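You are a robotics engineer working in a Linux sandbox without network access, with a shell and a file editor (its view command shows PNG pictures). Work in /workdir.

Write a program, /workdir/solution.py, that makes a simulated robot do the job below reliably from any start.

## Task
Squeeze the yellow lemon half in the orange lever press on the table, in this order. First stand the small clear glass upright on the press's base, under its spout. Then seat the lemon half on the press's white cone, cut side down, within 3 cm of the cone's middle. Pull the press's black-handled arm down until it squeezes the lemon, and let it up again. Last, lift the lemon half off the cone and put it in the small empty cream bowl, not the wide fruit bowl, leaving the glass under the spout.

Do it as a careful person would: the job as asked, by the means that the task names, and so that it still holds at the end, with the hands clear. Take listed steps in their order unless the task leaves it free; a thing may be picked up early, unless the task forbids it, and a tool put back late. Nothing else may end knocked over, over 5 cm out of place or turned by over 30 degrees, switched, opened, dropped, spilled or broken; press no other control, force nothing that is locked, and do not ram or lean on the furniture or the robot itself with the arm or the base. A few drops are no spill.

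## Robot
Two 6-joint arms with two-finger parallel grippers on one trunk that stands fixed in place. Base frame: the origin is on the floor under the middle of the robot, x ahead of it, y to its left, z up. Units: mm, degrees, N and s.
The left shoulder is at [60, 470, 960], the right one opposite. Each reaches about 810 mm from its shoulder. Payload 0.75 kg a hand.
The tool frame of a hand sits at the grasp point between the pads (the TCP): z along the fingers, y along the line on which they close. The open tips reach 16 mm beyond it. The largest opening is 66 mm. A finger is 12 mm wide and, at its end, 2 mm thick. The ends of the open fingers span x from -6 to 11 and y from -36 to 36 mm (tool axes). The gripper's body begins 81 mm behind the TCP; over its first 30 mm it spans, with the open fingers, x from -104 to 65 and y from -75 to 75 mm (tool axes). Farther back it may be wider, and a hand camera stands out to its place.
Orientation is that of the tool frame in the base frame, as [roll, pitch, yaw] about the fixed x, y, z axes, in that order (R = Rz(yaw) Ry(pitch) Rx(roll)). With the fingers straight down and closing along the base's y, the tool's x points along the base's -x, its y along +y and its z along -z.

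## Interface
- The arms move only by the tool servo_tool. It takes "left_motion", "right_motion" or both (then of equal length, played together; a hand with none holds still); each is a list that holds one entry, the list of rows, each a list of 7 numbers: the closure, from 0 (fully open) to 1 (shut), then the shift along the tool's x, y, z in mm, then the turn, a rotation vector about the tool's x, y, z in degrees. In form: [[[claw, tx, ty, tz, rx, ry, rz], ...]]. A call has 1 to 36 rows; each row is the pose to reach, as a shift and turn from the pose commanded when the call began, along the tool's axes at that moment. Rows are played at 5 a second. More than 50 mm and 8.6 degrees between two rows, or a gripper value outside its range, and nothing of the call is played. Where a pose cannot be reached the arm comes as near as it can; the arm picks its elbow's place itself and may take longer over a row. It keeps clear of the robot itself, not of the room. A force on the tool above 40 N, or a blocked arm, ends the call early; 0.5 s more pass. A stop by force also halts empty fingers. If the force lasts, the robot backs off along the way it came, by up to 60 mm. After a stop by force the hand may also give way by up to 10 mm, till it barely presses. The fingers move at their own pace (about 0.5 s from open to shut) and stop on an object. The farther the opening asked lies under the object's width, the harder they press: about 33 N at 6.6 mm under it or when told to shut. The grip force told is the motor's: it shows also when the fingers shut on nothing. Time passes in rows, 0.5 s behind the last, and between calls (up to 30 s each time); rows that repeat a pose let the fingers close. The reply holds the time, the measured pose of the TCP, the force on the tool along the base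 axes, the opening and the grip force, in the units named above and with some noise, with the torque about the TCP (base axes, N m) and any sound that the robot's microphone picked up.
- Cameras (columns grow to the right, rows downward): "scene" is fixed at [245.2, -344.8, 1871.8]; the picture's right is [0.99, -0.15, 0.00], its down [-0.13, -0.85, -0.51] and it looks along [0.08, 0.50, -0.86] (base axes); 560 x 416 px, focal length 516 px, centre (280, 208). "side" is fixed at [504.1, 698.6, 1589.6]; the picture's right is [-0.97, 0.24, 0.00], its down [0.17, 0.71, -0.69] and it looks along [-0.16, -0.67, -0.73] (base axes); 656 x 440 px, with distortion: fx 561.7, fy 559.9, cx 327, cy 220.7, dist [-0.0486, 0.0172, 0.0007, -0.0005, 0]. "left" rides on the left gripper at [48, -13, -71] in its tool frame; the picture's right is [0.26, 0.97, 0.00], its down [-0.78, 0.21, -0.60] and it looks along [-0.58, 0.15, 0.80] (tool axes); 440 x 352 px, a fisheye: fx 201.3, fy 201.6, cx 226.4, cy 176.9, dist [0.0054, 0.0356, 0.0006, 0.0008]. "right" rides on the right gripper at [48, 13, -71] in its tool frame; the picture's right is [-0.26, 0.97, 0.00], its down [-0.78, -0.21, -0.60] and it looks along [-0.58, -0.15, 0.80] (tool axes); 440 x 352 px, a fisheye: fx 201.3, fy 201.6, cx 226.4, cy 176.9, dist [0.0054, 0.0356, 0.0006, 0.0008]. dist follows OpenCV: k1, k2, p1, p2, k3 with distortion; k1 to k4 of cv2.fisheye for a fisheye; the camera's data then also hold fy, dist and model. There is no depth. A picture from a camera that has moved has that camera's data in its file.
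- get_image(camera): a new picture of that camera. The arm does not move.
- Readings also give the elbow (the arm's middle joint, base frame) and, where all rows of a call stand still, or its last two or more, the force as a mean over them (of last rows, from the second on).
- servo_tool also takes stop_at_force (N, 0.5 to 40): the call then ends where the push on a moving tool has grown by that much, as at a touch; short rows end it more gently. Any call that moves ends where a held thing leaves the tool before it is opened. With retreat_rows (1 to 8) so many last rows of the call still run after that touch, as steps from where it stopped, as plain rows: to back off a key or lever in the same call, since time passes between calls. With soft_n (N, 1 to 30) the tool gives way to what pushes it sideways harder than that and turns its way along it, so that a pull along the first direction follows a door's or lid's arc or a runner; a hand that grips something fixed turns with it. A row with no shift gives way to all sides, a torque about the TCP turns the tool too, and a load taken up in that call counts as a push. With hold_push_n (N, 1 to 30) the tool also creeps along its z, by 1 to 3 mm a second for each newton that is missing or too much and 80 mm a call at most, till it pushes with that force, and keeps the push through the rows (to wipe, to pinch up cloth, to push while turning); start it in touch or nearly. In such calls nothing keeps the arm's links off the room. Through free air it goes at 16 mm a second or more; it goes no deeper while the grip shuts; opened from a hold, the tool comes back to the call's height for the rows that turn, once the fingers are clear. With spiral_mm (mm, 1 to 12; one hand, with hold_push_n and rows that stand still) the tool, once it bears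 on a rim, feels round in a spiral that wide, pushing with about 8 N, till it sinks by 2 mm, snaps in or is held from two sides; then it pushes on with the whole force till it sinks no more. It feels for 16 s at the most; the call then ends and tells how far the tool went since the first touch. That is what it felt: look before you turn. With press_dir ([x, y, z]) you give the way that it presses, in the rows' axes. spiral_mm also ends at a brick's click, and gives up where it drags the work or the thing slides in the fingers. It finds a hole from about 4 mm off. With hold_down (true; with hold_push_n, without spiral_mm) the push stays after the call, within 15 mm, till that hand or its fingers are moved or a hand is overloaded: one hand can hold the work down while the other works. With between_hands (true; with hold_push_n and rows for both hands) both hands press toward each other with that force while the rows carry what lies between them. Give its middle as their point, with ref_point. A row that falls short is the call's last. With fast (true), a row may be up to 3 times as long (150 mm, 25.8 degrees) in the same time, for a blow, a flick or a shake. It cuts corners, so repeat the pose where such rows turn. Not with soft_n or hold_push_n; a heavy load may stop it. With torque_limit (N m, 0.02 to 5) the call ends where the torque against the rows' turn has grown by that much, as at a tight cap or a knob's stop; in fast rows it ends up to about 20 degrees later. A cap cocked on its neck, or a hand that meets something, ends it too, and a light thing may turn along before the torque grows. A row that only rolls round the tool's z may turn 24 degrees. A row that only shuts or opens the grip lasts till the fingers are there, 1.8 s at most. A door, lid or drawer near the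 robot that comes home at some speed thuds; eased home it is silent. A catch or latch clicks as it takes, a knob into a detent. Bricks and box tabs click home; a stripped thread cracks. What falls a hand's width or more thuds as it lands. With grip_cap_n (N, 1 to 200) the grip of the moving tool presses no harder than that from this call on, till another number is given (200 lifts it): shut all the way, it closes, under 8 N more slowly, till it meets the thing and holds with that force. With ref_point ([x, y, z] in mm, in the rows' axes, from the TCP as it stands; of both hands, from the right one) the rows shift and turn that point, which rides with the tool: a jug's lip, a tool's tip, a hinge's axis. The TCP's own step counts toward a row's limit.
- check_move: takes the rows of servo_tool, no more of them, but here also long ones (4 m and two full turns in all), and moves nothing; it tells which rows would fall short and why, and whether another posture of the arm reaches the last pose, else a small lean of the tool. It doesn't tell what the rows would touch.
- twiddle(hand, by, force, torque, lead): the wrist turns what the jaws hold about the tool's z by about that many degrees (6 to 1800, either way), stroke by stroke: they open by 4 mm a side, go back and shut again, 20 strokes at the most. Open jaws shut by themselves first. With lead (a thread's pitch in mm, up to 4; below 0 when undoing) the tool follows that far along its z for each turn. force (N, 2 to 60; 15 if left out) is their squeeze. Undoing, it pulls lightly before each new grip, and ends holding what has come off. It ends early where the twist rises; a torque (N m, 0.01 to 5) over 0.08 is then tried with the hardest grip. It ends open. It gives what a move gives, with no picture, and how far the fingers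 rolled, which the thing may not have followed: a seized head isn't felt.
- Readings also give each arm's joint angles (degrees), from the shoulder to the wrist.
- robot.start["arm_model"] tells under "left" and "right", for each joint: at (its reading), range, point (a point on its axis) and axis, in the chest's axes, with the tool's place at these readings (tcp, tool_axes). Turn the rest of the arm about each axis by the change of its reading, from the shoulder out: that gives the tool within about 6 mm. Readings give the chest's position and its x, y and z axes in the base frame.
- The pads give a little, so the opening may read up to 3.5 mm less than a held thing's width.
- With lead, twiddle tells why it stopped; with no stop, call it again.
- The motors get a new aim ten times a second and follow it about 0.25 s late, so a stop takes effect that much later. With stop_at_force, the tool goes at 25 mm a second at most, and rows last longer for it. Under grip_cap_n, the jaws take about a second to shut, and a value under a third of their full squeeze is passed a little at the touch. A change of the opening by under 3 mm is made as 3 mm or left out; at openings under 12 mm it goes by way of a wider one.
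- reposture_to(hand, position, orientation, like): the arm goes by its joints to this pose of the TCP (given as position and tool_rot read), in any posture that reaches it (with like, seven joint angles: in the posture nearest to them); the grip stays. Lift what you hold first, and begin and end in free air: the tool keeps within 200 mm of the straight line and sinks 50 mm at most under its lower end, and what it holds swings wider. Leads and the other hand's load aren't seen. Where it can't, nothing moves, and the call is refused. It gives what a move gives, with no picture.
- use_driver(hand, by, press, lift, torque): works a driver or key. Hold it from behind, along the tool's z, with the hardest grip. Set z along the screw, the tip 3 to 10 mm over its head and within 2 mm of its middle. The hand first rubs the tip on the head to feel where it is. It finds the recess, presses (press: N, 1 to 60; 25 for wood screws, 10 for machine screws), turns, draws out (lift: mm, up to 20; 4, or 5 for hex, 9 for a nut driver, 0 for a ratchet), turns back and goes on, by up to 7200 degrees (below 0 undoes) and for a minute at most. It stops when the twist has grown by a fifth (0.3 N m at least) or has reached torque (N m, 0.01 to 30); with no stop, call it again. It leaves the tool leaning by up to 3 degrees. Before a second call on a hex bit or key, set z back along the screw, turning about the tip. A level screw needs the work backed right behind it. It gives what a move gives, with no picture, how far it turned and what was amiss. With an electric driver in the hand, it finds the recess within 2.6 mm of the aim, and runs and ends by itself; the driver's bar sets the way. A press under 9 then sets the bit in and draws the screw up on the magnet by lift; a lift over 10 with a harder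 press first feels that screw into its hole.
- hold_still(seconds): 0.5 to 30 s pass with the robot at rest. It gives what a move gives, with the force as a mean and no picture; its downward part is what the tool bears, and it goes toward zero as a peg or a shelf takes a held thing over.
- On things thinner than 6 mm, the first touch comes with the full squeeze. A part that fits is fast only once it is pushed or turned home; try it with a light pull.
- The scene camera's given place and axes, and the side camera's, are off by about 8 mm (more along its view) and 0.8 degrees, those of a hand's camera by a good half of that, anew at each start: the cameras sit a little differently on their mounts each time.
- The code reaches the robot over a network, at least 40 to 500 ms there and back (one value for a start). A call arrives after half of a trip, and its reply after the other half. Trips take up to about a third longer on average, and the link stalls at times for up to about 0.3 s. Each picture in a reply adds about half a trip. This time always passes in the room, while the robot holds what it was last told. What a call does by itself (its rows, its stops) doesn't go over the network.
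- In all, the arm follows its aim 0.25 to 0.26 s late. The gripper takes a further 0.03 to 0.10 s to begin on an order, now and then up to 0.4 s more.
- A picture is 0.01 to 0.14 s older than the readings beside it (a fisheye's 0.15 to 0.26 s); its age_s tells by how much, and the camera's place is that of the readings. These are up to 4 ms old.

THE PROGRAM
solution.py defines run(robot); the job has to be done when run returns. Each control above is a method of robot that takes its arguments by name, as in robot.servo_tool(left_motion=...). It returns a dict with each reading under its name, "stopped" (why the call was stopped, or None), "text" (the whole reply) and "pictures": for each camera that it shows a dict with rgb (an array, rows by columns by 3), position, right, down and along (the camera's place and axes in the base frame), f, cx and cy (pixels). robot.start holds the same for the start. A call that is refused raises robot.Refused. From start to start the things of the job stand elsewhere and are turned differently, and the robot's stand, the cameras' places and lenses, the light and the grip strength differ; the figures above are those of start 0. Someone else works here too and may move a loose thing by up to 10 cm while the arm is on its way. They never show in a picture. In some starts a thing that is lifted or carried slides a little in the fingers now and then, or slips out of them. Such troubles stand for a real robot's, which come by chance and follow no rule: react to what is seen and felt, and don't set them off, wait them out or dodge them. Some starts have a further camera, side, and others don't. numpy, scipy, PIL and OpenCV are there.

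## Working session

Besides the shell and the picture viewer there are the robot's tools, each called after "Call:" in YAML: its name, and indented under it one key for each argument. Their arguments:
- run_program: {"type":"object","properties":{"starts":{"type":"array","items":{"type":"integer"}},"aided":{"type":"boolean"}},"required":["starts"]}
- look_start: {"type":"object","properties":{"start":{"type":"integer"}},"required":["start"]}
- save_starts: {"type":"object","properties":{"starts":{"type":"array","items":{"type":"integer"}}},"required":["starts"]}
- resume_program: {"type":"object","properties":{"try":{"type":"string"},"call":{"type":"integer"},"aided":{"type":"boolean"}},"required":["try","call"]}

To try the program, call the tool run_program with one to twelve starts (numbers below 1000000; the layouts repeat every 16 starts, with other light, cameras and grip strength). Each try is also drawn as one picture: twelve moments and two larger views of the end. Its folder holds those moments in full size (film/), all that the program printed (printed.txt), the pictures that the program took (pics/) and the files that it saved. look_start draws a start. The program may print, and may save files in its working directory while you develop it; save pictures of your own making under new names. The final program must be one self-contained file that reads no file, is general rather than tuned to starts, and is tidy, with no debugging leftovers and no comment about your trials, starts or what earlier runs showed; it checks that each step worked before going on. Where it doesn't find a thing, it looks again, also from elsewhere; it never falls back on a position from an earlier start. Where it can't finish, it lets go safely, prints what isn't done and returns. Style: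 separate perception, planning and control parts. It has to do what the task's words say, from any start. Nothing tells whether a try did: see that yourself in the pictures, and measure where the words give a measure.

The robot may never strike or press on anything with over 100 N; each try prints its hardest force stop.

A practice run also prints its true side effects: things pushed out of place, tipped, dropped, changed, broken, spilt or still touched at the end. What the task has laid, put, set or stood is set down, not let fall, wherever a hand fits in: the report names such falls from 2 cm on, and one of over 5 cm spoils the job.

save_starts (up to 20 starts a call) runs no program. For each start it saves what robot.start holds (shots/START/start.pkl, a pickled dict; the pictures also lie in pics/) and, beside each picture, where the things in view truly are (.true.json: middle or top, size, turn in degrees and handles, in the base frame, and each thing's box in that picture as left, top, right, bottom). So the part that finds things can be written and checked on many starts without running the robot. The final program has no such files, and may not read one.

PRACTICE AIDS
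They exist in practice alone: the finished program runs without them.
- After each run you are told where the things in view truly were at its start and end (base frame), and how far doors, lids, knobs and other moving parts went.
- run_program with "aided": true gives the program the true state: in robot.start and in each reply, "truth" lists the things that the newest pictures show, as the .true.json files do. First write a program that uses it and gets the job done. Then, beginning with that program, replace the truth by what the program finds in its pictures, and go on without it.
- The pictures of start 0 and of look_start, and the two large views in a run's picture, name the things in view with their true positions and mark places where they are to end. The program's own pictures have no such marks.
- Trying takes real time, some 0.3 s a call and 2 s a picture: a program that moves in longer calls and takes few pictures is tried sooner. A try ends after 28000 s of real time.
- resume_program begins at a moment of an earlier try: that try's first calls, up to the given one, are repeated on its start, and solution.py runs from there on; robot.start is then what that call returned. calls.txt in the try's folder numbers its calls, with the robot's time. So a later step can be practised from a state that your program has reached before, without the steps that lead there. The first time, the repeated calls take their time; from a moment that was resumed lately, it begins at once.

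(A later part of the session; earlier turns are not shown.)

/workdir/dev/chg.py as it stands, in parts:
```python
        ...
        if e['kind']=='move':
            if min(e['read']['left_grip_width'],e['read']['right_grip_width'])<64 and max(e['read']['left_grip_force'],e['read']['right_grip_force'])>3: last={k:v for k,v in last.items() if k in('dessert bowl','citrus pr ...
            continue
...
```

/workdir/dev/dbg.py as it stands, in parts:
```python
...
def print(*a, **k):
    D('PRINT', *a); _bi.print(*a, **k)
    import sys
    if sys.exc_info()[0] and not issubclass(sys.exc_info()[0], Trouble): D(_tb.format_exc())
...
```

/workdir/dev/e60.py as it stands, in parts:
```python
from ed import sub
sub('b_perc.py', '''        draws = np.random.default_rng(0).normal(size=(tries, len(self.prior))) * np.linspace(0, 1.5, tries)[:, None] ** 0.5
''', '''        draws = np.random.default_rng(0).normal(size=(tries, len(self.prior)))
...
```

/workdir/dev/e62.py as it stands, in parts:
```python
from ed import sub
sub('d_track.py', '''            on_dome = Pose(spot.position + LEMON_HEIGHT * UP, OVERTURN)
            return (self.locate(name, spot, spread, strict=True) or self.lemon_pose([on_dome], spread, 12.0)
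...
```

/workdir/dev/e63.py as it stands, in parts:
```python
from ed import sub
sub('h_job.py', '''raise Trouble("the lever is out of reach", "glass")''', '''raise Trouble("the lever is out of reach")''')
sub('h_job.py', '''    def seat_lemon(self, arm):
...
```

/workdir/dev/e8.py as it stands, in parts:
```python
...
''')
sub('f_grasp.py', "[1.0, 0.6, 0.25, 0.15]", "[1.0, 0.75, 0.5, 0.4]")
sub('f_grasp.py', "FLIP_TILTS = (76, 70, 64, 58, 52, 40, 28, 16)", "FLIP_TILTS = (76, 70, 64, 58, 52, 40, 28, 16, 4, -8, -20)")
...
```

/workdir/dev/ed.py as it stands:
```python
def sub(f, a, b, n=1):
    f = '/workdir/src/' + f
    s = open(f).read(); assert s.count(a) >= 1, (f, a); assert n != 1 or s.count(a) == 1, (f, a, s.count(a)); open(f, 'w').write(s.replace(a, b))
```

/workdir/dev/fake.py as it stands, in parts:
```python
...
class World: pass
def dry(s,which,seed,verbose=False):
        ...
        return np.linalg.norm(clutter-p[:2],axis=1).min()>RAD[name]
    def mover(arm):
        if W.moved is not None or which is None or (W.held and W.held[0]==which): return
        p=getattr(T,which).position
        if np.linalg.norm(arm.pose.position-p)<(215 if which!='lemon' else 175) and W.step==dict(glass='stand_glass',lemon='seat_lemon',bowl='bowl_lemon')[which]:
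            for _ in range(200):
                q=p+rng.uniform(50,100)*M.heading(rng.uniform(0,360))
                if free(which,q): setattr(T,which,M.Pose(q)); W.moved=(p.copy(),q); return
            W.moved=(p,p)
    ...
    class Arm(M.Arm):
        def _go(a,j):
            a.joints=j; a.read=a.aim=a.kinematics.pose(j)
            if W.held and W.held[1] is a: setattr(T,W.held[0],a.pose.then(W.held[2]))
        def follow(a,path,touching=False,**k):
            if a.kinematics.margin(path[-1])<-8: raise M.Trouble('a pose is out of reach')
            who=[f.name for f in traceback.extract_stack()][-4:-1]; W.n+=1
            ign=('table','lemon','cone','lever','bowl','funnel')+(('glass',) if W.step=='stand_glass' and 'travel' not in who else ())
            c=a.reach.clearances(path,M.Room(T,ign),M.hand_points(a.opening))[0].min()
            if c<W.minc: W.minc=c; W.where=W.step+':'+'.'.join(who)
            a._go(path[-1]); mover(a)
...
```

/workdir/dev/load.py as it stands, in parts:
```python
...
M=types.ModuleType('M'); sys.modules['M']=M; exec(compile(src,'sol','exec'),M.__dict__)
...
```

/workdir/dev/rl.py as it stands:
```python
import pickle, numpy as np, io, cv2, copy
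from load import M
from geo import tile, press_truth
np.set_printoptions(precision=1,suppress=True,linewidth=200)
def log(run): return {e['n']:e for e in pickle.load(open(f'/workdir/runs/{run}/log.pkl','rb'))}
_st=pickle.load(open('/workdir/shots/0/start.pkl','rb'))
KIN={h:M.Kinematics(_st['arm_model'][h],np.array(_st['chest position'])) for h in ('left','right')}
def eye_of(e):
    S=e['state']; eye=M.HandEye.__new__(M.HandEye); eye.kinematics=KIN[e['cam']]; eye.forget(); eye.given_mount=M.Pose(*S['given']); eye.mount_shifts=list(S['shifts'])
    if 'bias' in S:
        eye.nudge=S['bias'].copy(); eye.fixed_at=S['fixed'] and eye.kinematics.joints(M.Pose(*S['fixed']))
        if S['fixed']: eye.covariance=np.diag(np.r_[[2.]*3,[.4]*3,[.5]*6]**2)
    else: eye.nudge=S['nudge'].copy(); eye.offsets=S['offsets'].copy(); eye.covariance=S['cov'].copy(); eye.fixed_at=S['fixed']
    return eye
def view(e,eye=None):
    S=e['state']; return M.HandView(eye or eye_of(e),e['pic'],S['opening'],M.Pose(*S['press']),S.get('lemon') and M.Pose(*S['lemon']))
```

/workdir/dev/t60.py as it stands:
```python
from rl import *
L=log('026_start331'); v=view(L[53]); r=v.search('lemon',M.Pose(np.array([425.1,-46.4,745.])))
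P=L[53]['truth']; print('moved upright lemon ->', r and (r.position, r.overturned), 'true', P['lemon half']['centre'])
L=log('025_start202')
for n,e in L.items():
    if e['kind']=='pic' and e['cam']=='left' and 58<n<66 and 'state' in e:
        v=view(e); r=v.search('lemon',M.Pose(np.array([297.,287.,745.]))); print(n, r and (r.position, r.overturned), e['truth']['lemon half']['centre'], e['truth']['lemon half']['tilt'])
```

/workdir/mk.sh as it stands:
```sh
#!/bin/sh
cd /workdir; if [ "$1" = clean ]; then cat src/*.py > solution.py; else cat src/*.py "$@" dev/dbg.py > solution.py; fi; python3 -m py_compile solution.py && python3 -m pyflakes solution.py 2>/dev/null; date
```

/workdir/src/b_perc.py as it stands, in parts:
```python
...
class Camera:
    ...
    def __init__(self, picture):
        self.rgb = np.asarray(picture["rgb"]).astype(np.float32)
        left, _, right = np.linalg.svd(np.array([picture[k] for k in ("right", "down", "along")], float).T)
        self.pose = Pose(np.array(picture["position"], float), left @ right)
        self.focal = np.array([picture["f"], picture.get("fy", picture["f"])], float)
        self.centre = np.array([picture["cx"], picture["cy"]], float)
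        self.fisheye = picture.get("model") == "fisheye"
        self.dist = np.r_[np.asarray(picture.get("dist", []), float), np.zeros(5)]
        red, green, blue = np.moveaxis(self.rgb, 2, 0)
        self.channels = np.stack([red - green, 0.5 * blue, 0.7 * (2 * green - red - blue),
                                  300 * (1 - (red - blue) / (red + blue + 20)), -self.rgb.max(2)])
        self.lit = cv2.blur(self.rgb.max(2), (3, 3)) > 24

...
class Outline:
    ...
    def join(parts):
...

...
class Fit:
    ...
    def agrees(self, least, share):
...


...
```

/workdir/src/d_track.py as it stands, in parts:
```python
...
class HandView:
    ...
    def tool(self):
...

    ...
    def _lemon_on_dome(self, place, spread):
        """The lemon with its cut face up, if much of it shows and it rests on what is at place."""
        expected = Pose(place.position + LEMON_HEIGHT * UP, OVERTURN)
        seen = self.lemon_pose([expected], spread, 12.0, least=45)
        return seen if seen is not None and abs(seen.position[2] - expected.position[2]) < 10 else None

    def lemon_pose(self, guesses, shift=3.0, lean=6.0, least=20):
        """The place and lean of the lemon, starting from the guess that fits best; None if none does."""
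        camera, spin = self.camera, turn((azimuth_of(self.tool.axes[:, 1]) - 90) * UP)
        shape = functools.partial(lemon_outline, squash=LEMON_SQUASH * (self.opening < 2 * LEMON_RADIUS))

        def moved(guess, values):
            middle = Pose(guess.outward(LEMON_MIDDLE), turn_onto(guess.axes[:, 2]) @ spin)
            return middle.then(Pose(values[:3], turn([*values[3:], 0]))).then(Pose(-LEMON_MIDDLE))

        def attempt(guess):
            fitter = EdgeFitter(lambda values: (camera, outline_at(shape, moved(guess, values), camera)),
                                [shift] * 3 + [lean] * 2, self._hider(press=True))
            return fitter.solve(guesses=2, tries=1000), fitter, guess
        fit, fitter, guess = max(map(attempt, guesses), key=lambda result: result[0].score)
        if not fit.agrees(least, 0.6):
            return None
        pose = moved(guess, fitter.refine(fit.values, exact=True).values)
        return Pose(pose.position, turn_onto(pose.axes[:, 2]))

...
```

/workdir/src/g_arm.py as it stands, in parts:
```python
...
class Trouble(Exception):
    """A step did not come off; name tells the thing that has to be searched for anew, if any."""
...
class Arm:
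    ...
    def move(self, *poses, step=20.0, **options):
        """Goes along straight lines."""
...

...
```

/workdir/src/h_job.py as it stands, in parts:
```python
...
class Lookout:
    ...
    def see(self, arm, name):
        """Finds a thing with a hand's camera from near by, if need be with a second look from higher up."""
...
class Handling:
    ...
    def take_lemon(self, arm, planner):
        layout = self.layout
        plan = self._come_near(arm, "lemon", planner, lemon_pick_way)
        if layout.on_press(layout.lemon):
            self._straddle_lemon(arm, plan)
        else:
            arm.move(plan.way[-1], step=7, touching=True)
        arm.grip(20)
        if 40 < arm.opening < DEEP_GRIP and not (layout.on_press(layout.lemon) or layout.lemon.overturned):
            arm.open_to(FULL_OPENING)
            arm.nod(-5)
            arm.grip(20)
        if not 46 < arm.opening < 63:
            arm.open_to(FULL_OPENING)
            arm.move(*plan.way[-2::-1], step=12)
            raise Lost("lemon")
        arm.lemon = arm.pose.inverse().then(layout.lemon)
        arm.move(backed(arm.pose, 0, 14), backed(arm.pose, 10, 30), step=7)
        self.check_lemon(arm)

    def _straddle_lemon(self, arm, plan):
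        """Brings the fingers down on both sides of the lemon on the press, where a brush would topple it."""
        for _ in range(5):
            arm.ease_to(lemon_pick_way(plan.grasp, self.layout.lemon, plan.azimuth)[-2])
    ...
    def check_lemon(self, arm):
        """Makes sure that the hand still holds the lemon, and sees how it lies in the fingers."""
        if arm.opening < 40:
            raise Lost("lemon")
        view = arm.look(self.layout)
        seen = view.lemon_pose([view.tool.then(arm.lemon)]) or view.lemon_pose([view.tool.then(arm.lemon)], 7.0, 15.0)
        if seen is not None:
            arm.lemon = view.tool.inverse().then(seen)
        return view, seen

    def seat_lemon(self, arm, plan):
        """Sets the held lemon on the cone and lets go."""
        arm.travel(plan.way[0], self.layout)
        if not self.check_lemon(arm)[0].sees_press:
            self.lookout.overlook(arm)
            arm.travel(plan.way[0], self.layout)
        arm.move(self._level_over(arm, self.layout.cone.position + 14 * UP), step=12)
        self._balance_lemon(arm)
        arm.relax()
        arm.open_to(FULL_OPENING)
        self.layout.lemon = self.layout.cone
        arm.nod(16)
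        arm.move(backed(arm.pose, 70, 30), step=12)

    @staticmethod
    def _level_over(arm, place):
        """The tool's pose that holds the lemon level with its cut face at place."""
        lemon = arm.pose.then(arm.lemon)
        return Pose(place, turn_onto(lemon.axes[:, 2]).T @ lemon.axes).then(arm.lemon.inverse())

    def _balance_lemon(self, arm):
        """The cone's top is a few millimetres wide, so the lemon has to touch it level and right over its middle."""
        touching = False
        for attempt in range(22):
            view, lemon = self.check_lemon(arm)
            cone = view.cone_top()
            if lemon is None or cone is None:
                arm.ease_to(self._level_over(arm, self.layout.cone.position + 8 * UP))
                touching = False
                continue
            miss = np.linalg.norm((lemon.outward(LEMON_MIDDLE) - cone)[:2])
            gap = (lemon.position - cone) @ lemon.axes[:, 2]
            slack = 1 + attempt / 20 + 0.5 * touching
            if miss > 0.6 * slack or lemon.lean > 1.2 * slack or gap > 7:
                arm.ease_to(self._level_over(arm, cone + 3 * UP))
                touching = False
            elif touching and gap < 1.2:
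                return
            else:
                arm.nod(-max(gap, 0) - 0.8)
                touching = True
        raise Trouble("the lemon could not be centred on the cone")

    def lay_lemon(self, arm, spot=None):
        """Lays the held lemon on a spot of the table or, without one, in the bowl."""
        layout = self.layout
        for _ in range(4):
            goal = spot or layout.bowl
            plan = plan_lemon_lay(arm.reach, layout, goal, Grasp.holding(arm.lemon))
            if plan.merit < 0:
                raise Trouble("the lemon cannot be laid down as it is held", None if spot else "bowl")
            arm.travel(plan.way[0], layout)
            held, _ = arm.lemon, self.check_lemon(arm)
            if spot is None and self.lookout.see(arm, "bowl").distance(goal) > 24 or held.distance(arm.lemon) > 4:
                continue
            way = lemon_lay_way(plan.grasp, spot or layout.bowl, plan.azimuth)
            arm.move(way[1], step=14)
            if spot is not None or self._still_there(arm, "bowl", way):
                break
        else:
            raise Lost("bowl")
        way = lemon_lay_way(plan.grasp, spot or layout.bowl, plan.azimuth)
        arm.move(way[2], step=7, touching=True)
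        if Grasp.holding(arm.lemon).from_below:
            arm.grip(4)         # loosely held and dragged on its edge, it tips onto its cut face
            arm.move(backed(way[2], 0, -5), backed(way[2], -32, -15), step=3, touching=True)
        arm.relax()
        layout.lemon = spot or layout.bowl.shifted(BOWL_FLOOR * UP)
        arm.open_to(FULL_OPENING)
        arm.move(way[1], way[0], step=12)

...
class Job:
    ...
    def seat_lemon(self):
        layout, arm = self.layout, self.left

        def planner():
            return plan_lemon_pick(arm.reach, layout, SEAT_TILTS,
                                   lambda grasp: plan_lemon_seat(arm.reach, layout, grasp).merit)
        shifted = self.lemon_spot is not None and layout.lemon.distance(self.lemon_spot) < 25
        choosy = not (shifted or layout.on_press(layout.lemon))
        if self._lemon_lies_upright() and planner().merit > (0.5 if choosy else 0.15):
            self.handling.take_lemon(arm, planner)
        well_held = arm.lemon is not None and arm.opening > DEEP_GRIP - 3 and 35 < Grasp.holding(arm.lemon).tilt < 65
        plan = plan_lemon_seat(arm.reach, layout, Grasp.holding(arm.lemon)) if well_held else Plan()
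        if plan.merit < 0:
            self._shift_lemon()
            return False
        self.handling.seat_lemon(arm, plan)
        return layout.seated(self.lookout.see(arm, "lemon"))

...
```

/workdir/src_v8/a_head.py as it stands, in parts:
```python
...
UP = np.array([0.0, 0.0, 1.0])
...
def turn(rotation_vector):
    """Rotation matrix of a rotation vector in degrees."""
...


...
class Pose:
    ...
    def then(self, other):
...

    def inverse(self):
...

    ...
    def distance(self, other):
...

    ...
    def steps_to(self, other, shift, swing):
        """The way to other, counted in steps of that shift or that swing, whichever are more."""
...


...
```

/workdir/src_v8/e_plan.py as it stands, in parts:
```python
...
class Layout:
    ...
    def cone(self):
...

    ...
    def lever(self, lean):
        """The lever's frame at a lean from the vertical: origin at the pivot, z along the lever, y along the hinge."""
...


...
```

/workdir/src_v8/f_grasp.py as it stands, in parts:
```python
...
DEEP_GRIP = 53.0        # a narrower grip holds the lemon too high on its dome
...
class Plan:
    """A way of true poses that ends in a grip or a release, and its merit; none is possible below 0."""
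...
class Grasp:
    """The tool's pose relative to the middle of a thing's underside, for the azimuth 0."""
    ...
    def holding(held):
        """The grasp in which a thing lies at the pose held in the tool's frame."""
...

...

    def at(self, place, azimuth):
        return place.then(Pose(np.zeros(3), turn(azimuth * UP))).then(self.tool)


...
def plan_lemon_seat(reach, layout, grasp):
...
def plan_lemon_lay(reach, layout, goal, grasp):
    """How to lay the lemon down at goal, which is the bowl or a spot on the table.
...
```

```bash
cd /workdir/dev; cat > e64.py <<'EOF'
from ed import sub
sub('b_perc.py', '''        self.channels = np.stack([red - green, 0.5 * blue, 0.7 * (2 * green - red - blue),
''', '''        shadow_gain = np.clip(200 / (cv2.blur(self.rgb.max(2), (5, 5)) + 20), 1.0, 2.2)
        self.channels = np.stack([red - green, 0.5 * blue, 0.7 * shadow_gain * (2 * green - red - blue),
''')
sub('d_track.py', '''self.lemon_pose([expected], spread, 12.0, least=45)''', '''self.lemon_pose([expected], spread, 12.0, agreement=(45, 0.6))''')
sub('d_track.py', '''lean=6.0, least=20):''', '''lean=6.0, agreement=(20, 0.6)):''')
sub('d_track.py', '''if not fit.agrees(least, 0.6):''', '''if not fit.agrees(*agreement):''')
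sub('h_job.py', '''        seen = view.lemon_pose([view.tool.then(arm.lemon)]) or view.lemon_pose([view.tool.then(arm.lemon)], 7.0, 15.0)
''', '''        held = [view.tool.then(arm.lemon)]
        seen = view.lemon_pose(held) or view.lemon_pose(held, 7.0, 15.0, agreement=(20, 0.5))
''')
sub('f_grasp.py', '''    def at(self, place, azimuth):
''', '''    def differs_from(self, other):
        return self.tool.steps_to(other.tool, 5.0, 5.0) > 1

    def at(self, place, azimuth):
''')
sub('h_job.py', '''        arm.move(self._level_over(arm, self.layout.cone.position + 14 * UP), step=12)
        self._balance_lemon(arm)
''', '''        arm.move(self._level_over(arm, plan, self.layout.cone.position + 14 * UP), step=12)
        self._balance_lemon(arm, plan)
''')
sub('h_job.py', '''    def _level_over(arm, place):
        """The tool's pose that holds the lemon level with its cut face at place."""
''', '''    def _level_over(arm, plan, place):
        """The tool's pose that holds the lemon level with its cut face at place.

        Only the grasp that was planned for is known to keep the gripper off the lever.
        """
        if Grasp.holding(arm.lemon).differs_from(plan.grasp):
            raise Trouble("the lemon has slid in the fingers")
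''')
sub('h_job.py', '''    def _balance_lemon(self, arm):''', '''    def _balance_lemon(self, arm, plan):''')
sub('h_job.py', '''self._level_over(arm, self.layout.cone.position + 8 * UP)''', '''self._level_over(arm, plan, self.layout.cone.position + 8 * UP)''')
sub('h_job.py', '''self._level_over(arm, cone + 3 * UP)''', '''self._level_over(arm, plan, cone + 3 * UP)''')
sub('h_job.py', '''        well_held = arm.lemon is not None and arm.opening > DEEP_GRIP - 3 and 35 < Grasp.holding(arm.lemon).tilt < 65
        plan = plan_lemon_seat(arm.reach, layout, Grasp.holding(arm.lemon)) if well_held else Plan()
        if plan.merit < 0:
''', '''        well_held = arm.lemon is not None and arm.opening > DEEP_GRIP - 3 and Grasp.holding(arm.lemon).tilt < 68
        plan = plan_lemon_seat(arm.reach, layout, Grasp.holding(arm.lemon)) if well_held else Plan()
        if plan.merit < self.GOOD_ENOUGH:
''')
sub('h_job.py', '''            goal = spot or layout.bowl
            plan = plan_lemon_lay(arm.reach, layout, goal, Grasp.holding(arm.lemon))
''', '''            goal, grasp = spot or layout.bowl, Grasp.holding(arm.lemon)
            plan = plan_lemon_lay(arm.reach, layout, goal, grasp)
''')
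sub('h_job.py', '''            held, _ = arm.lemon, self.check_lemon(arm)
            if spot is None and self.lookout.see(arm, "bowl").distance(goal) > 24 or held.distance(arm.lemon) > 4:
                continue
''', '''            self.check_lemon(arm)
            moved = spot is None and self.lookout.see(arm, "bowl").distance(goal) > 24
            if moved or Grasp.holding(arm.lemon).differs_from(grasp):
                continue
''')
EOF
PYTHONPATH=. python3 e64.py; cd ..; python3 dev/lint.py; cat > dev/t63.py <<'EOF'
# how much the held grasp changes between successive views, in all runs
from rl import *
import glob
for d in sorted(glob.glob('/workdir/runs/01[5-9]_*')+glob.glob('/workdir/runs/02[5-7]_*')):
    L=log(d.split('/')[-1]); first=None; out=[]; m=0; k=0
    for e in L.values():
        if e['kind']=='move':
            if e['read']['left_grip_width']>63 and e['read']['right_grip_width']>63:
                if first is not None: out.append(f'{m:.2f}')
                first=None; m=0
            continue
        if 'lemon' in e and 'state' in e and 46<e['state']['opening']<63:
            g=M.Grasp.holding(M.Pose(*e['tool']).inverse().then(M.Pose(*e['lemon'][:2])))
            if first is None: first=g
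            m=max(m,g.tool.steps_to(first.tool,5,5))
    print(d.split('/')[-1][1:].replace('_start',':'),','.join(out),end=' | ')
EOF
cd dev; python3 t63.py
```

```text
unused ['_', 'run']
15:16 0.66,0.07,0.09 | 15:17 0.20,0.18 | 15:20 0.21,0.08 | 15:22 0.61,0.16 | 15:23 0.21,0.20,0.10 | 15:25 0.16,0.11 | 15:26 0.10,0.12 | 15:27 0.31,0.17,0.09 | 15:28 0.14,0.16 | 15:29 0.55,0.54 | 15:30 0.72,0.09 | 15:31 0.52,0.16 | 19:110 0.19,0.11 | 19:151 0.21,0.18,0.37 | 19:32 0.06,0.25,1.47 | 19:33 0.00,0.22,0.55 | 19:34 0.13,0.07 | 19:35 0.09,0.07 | 19:36 0.10,0.05 | 19:37 0.64,0.61 | 19:38 0.19,0.17 | 19:40 0.76,0.06 | 19:41 0.33,0.04 | 19:43 0.10,0.11 | 25:201 1.45,0.12 | 25:202 0.00,0.00,0.33,0.25 | 25:203 0.20,0.09 | 25:204 0.10,0.05 | 25:205 0.17,0.08 | 25:206 0.21,0.23 | 26:320 0.44,0.42,0.14 | 26:321 0.07,0.16 | 26:322 0.30,0.19 | 26:323 0.25,0.15 | 26:324 0.59,0.05 | 26:325 0.06,0.05 | 26:326 0.18,0.20 | 26:327 0.11,0.22,0.10 | 26:328 1.00,0.08 | 26:329 0.25,0.16 | 26:331  | 26:335 0.46,0.15 | 27:331 2.23,0.43 | 27:346 0.23,0.17 | 27:347 0.14,0.15 | 27:348 0.12,0.07 | 27:349 0.17,0.17 | 27:350 0.23,0.21 | 27:352 0.39,0.09,0.14 | 27:356 0.08,0.22 | 27:357 0.15,0.31 | 27:359 0.12,0.36,0.14 | 27:361 0.23,0.25,0.21 | 27:363 0.12,0.19 | 
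```

```bash
cd /workdir/dev; python3 - <<'EOF'
s=open('fake.py').read()
s=s.replace("""    def mover(arm):
""","""    def mover(arm):
        if which.startswith('slide'):
            if W.moved is None and W.held and W.held[0]=='lemon' and W.step==('seat_lemon' if which=='slide' else 'bowl_lemon') and traceback.extract_stack()[-3].name=='travel':
                a=rng.choice([-1,1])*rng.uniform(7,22); W.moved=(np.array([a,0]),np.zeros(2))
                W.held=('lemon',arm,M.Pose(np.array([0,0,10.]),M.turn([0,a,0])).then(M.Pose(np.array([0,0,-10.]))).then(W.held[2])); arm._go(arm.joints)
            return
""")
s=s.replace("ign=('table','lemon','cone','lever','bowl','funnel')+","ign=('table','lemon','cone','bowl','funnel')+(('lever',) if W.step=='squeeze_lemon' else ())+")
open('fake.py','w').write(s)
EOF
export OMP_NUM_THREADS=1 OPENBLAS_NUM_THREADS=1; (timeout 560 python3 fake.py slide,slide2 "[1]" 0 1 2 3 4 5 6 7 > /tmp/fa.txt 2>&1 & timeout 560 python3 fake.py slide,slide2 "[1]" 8 9 10 11 12 13 14 15 > /tmp/fb.txt 2>&1; wait); cat /tmp/fa.txt /tmp/fb.txt | sed "s/array//g; s/, (\[0., 0.\]))//; s/seat_lemon: the lemon has slid in the fingers/SLID/" | cut -c1-200
```

```text
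ok   0 slide 100 (([16.,  0.]) n39 c8  ['carry-l', 'shift'] 20s
ok   0 slide2 100 (([16.,  0.]) n39 c8  ['carry-l', 'shift'] 20s
ok   1 slide 101 (([-12.,   0.]) n31 c7  ['carry-l', 'SLID'] 15s
ok   1 slide2 101 (([-12.,   0.]) n31 c8  ['carry-l'] 15s
ok   2 slide 102 (([-16.,   0.]) n39 c8  ['carry-l', 'SLID', 'shift'] 18s
ok   2 slide2 102 (([-16.,   0.]) n31 c8  ['carry-l'] 17s
ok   3 slide 103 (([10.,  0.]) n31 c8  ['carry-l', 'SLID'] 18s
ok   3 slide2 103 (([10.,  0.]) n31 c8  ['carry-l'] 18s
ok   4 slide 104 (([17.,  0.]) n31 c8  ['carry-l', 'SLID'] 17s
ok   4 slide2 104 (([17.,  0.]) n31 c8  ['carry-l'] 16s
ok   5 slide 105 (([-22.,   0.]) n39 c8  ['carry-l', 'SLID', 'shift'] 13s
ok   5 slide2 105 (([-22.,   0.]) n31 c8  ['carry-l'] 12s
ok   6 slide 106 (([8., 0.]) n34 c8  ['carry-r', 'SLID'] 11s
ok   6 slide2 106 (([8., 0.]) n34 c8  ['carry-r'] 11s
ok   7 slide 107 (([-14.,   0.]) n39 c8  ['carry-l', 'shift'] 26s
ok   7 slide2 107 (([-14.,   0.]) n39 c8  ['carry-l', 'shift'] 25s
ok   8 slide 108 (([-16.,   0.]) n39 c8  ['carry-l', 'SLID', 'shift'] 20s
ok   8 slide2 108 (([-16.,   0.]) n31 c8  ['carry-l'] 18s
ok   9 slide 109 (([20.,  0.]) n31 c8  ['carry-l', 'SLID'] 9s
ok   9 slide2 109 (([20.,  0.]) n31 c8  ['carry-l'] 9s
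ok   10 slide 110 (([15.,  0.]) n31 c8  ['carry-l', 'SLID'] 13s
ok   10 slide2 110 (([15.,  0.]) n31 c8  ['carry-l'] 13s
ok   11 slide 111 (([-10.,   0.]) n48 c8  ['carry-l-stop', 'carry-l', 'SLID', 'shift'] 27s
ok   11 slide2 111 (([-10.,   0.]) n40 c8  ['carry-l-stop', 'carry-l'] 26s
ok   12 slide 112 (([-20.,   0.]) n39 c8  ['carry-l', 'SLID', 'shift'] 13s
ok   12 slide2 112 (([-20.,   0.]) n31 c8  ['carry-l'] 12s
ok   13 slide 113 (([-9.,  0.]) n31 c5  ['carry-l', 'SLID'] 17s
ok   13 slide2 113 (([-9.,  0.]) n31 c8  ['carry-l'] 16s
ok   14 slide 114 (([-9.,  0.]) n31 c8  ['carry-l', 'SLID'] 15s
ok   14 slide2 114 (([-9.,  0.]) n31 c8  ['carry-l'] 15s
ok   15 slide 115 (([16.,  0.]) n31 c8  ['carry-l', 'SLID'] 14s
ok   15 slide2 115 (([16.,  0.]) n31 c8  ['carry-l'] 14s
```

```bash
cd /workdir/dev; OMP_NUM_THREADS=1 python3 t60.py
```

```text
moved upright lemon -> (array([346.4, -74. , 745. ]), np.False_) true [328.0, -57.0, 763.0]
59 (array([300.3, 294.2, 780.9]), np.True_) [316.0, 290.0, 763.0] 180
61 (array([300.4, 293.1, 781.4]), np.True_) [316.0, 290.0, 763.0] 180
63 None [316.0, 290.0, 763.0] 180
65 (array([299.7, 292.2, 782.4]), np.True_) [316.0, 290.0, 763.0] 180
```

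```bash
cd /workdir; rm -rf src_v9; cp -r src src_v9; ./mk.sh clean; wc -l solution.py; md5sum solution.py; grep -n -i -E "truth|pickle|open\(|debug|dbg|sabot|trial" solution.py; grep -n "#" solution.py | grep -v "# ===" | cut -c1-150
```

```text
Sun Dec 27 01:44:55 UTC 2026
2097 solution.py
82d58c648f050ec522cc25e42c866ad2  solution.py
19:# Shapes and geometry
26:# The press in its own frame: the origin is on the table under the cone, x points to the post.
34:LEVER_REST, LEVER_ON_LEMON = 17.5, 79.0     # the lever's lean from the vertical
41:RIND_EDGE = 2.85                       # the rind ends this far above what the cut face rests on
42:LEMON_SQUASH = 1.2                      # how much narrower it is in the grip
43:LEMON_MIDDLE = 13.3 * UP                # its centre of mass
45:BOWL_WALL = np.array([[0, 7.5], [27, 7.5], [43, 13.5], [51, 24], [55.5, 36], [57.5, 48.5]])   # radius, height
178:# Perception: cameras, outlines and fitting
359:    if unit(eye)[2] < -0.25:        # the cut face shows, with its ring of pith
406:    values: np.ndarray          # the fitted unknowns
408:    shown: np.ndarray           # per sample: should be visible
409:    matched: np.ndarray         # per sample: lies on an edge of the picture
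523:# Perception: finding the things in a whole picture
676:# Perception: what a hand's camera tells
738:    SHARES = {"glass": (0.44, 0.55), "lemon": (0.55, 0.78), "bowl": (0.55, 0.7)}    # of an outline: enough, and sure
863:# Planning: the room that an arm has
939:    GLASS_SPARE = 8.0       # the glass is hard to see and easy to tip
1085:# Planning: how to take hold of each thing and where to let it go
1089:DEEP_GRIP = 53.0        # a narrower grip holds the lemon too high on its dome
1347:# Control: one arm
1381:        self.lemon = None       # the pose of the lemon in the tool's frame while the hand holds it
1508:# Control: finding things and handling them
1524:        self.misses = []        # (name, place) where a hand looked in vain
1525:        self.confirmed = set()  # the things that a hand has seen from near by
1866:            arm.grip(4)         # loosely held and dragged on its edge, it tips onto its cut face
1918:# Control: the job
1926:    UNDER_SPOUT = 22.0      # how far the glass's middle may lie from under the spout
1933:        self.lemon_spot = None      # where the lemon was last laid to be taken better
1934:        self.lost = set()           # the things that have to be searched for
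2091:    except Exception as trouble:        # whatever went wrong, the hands still have to let go
```

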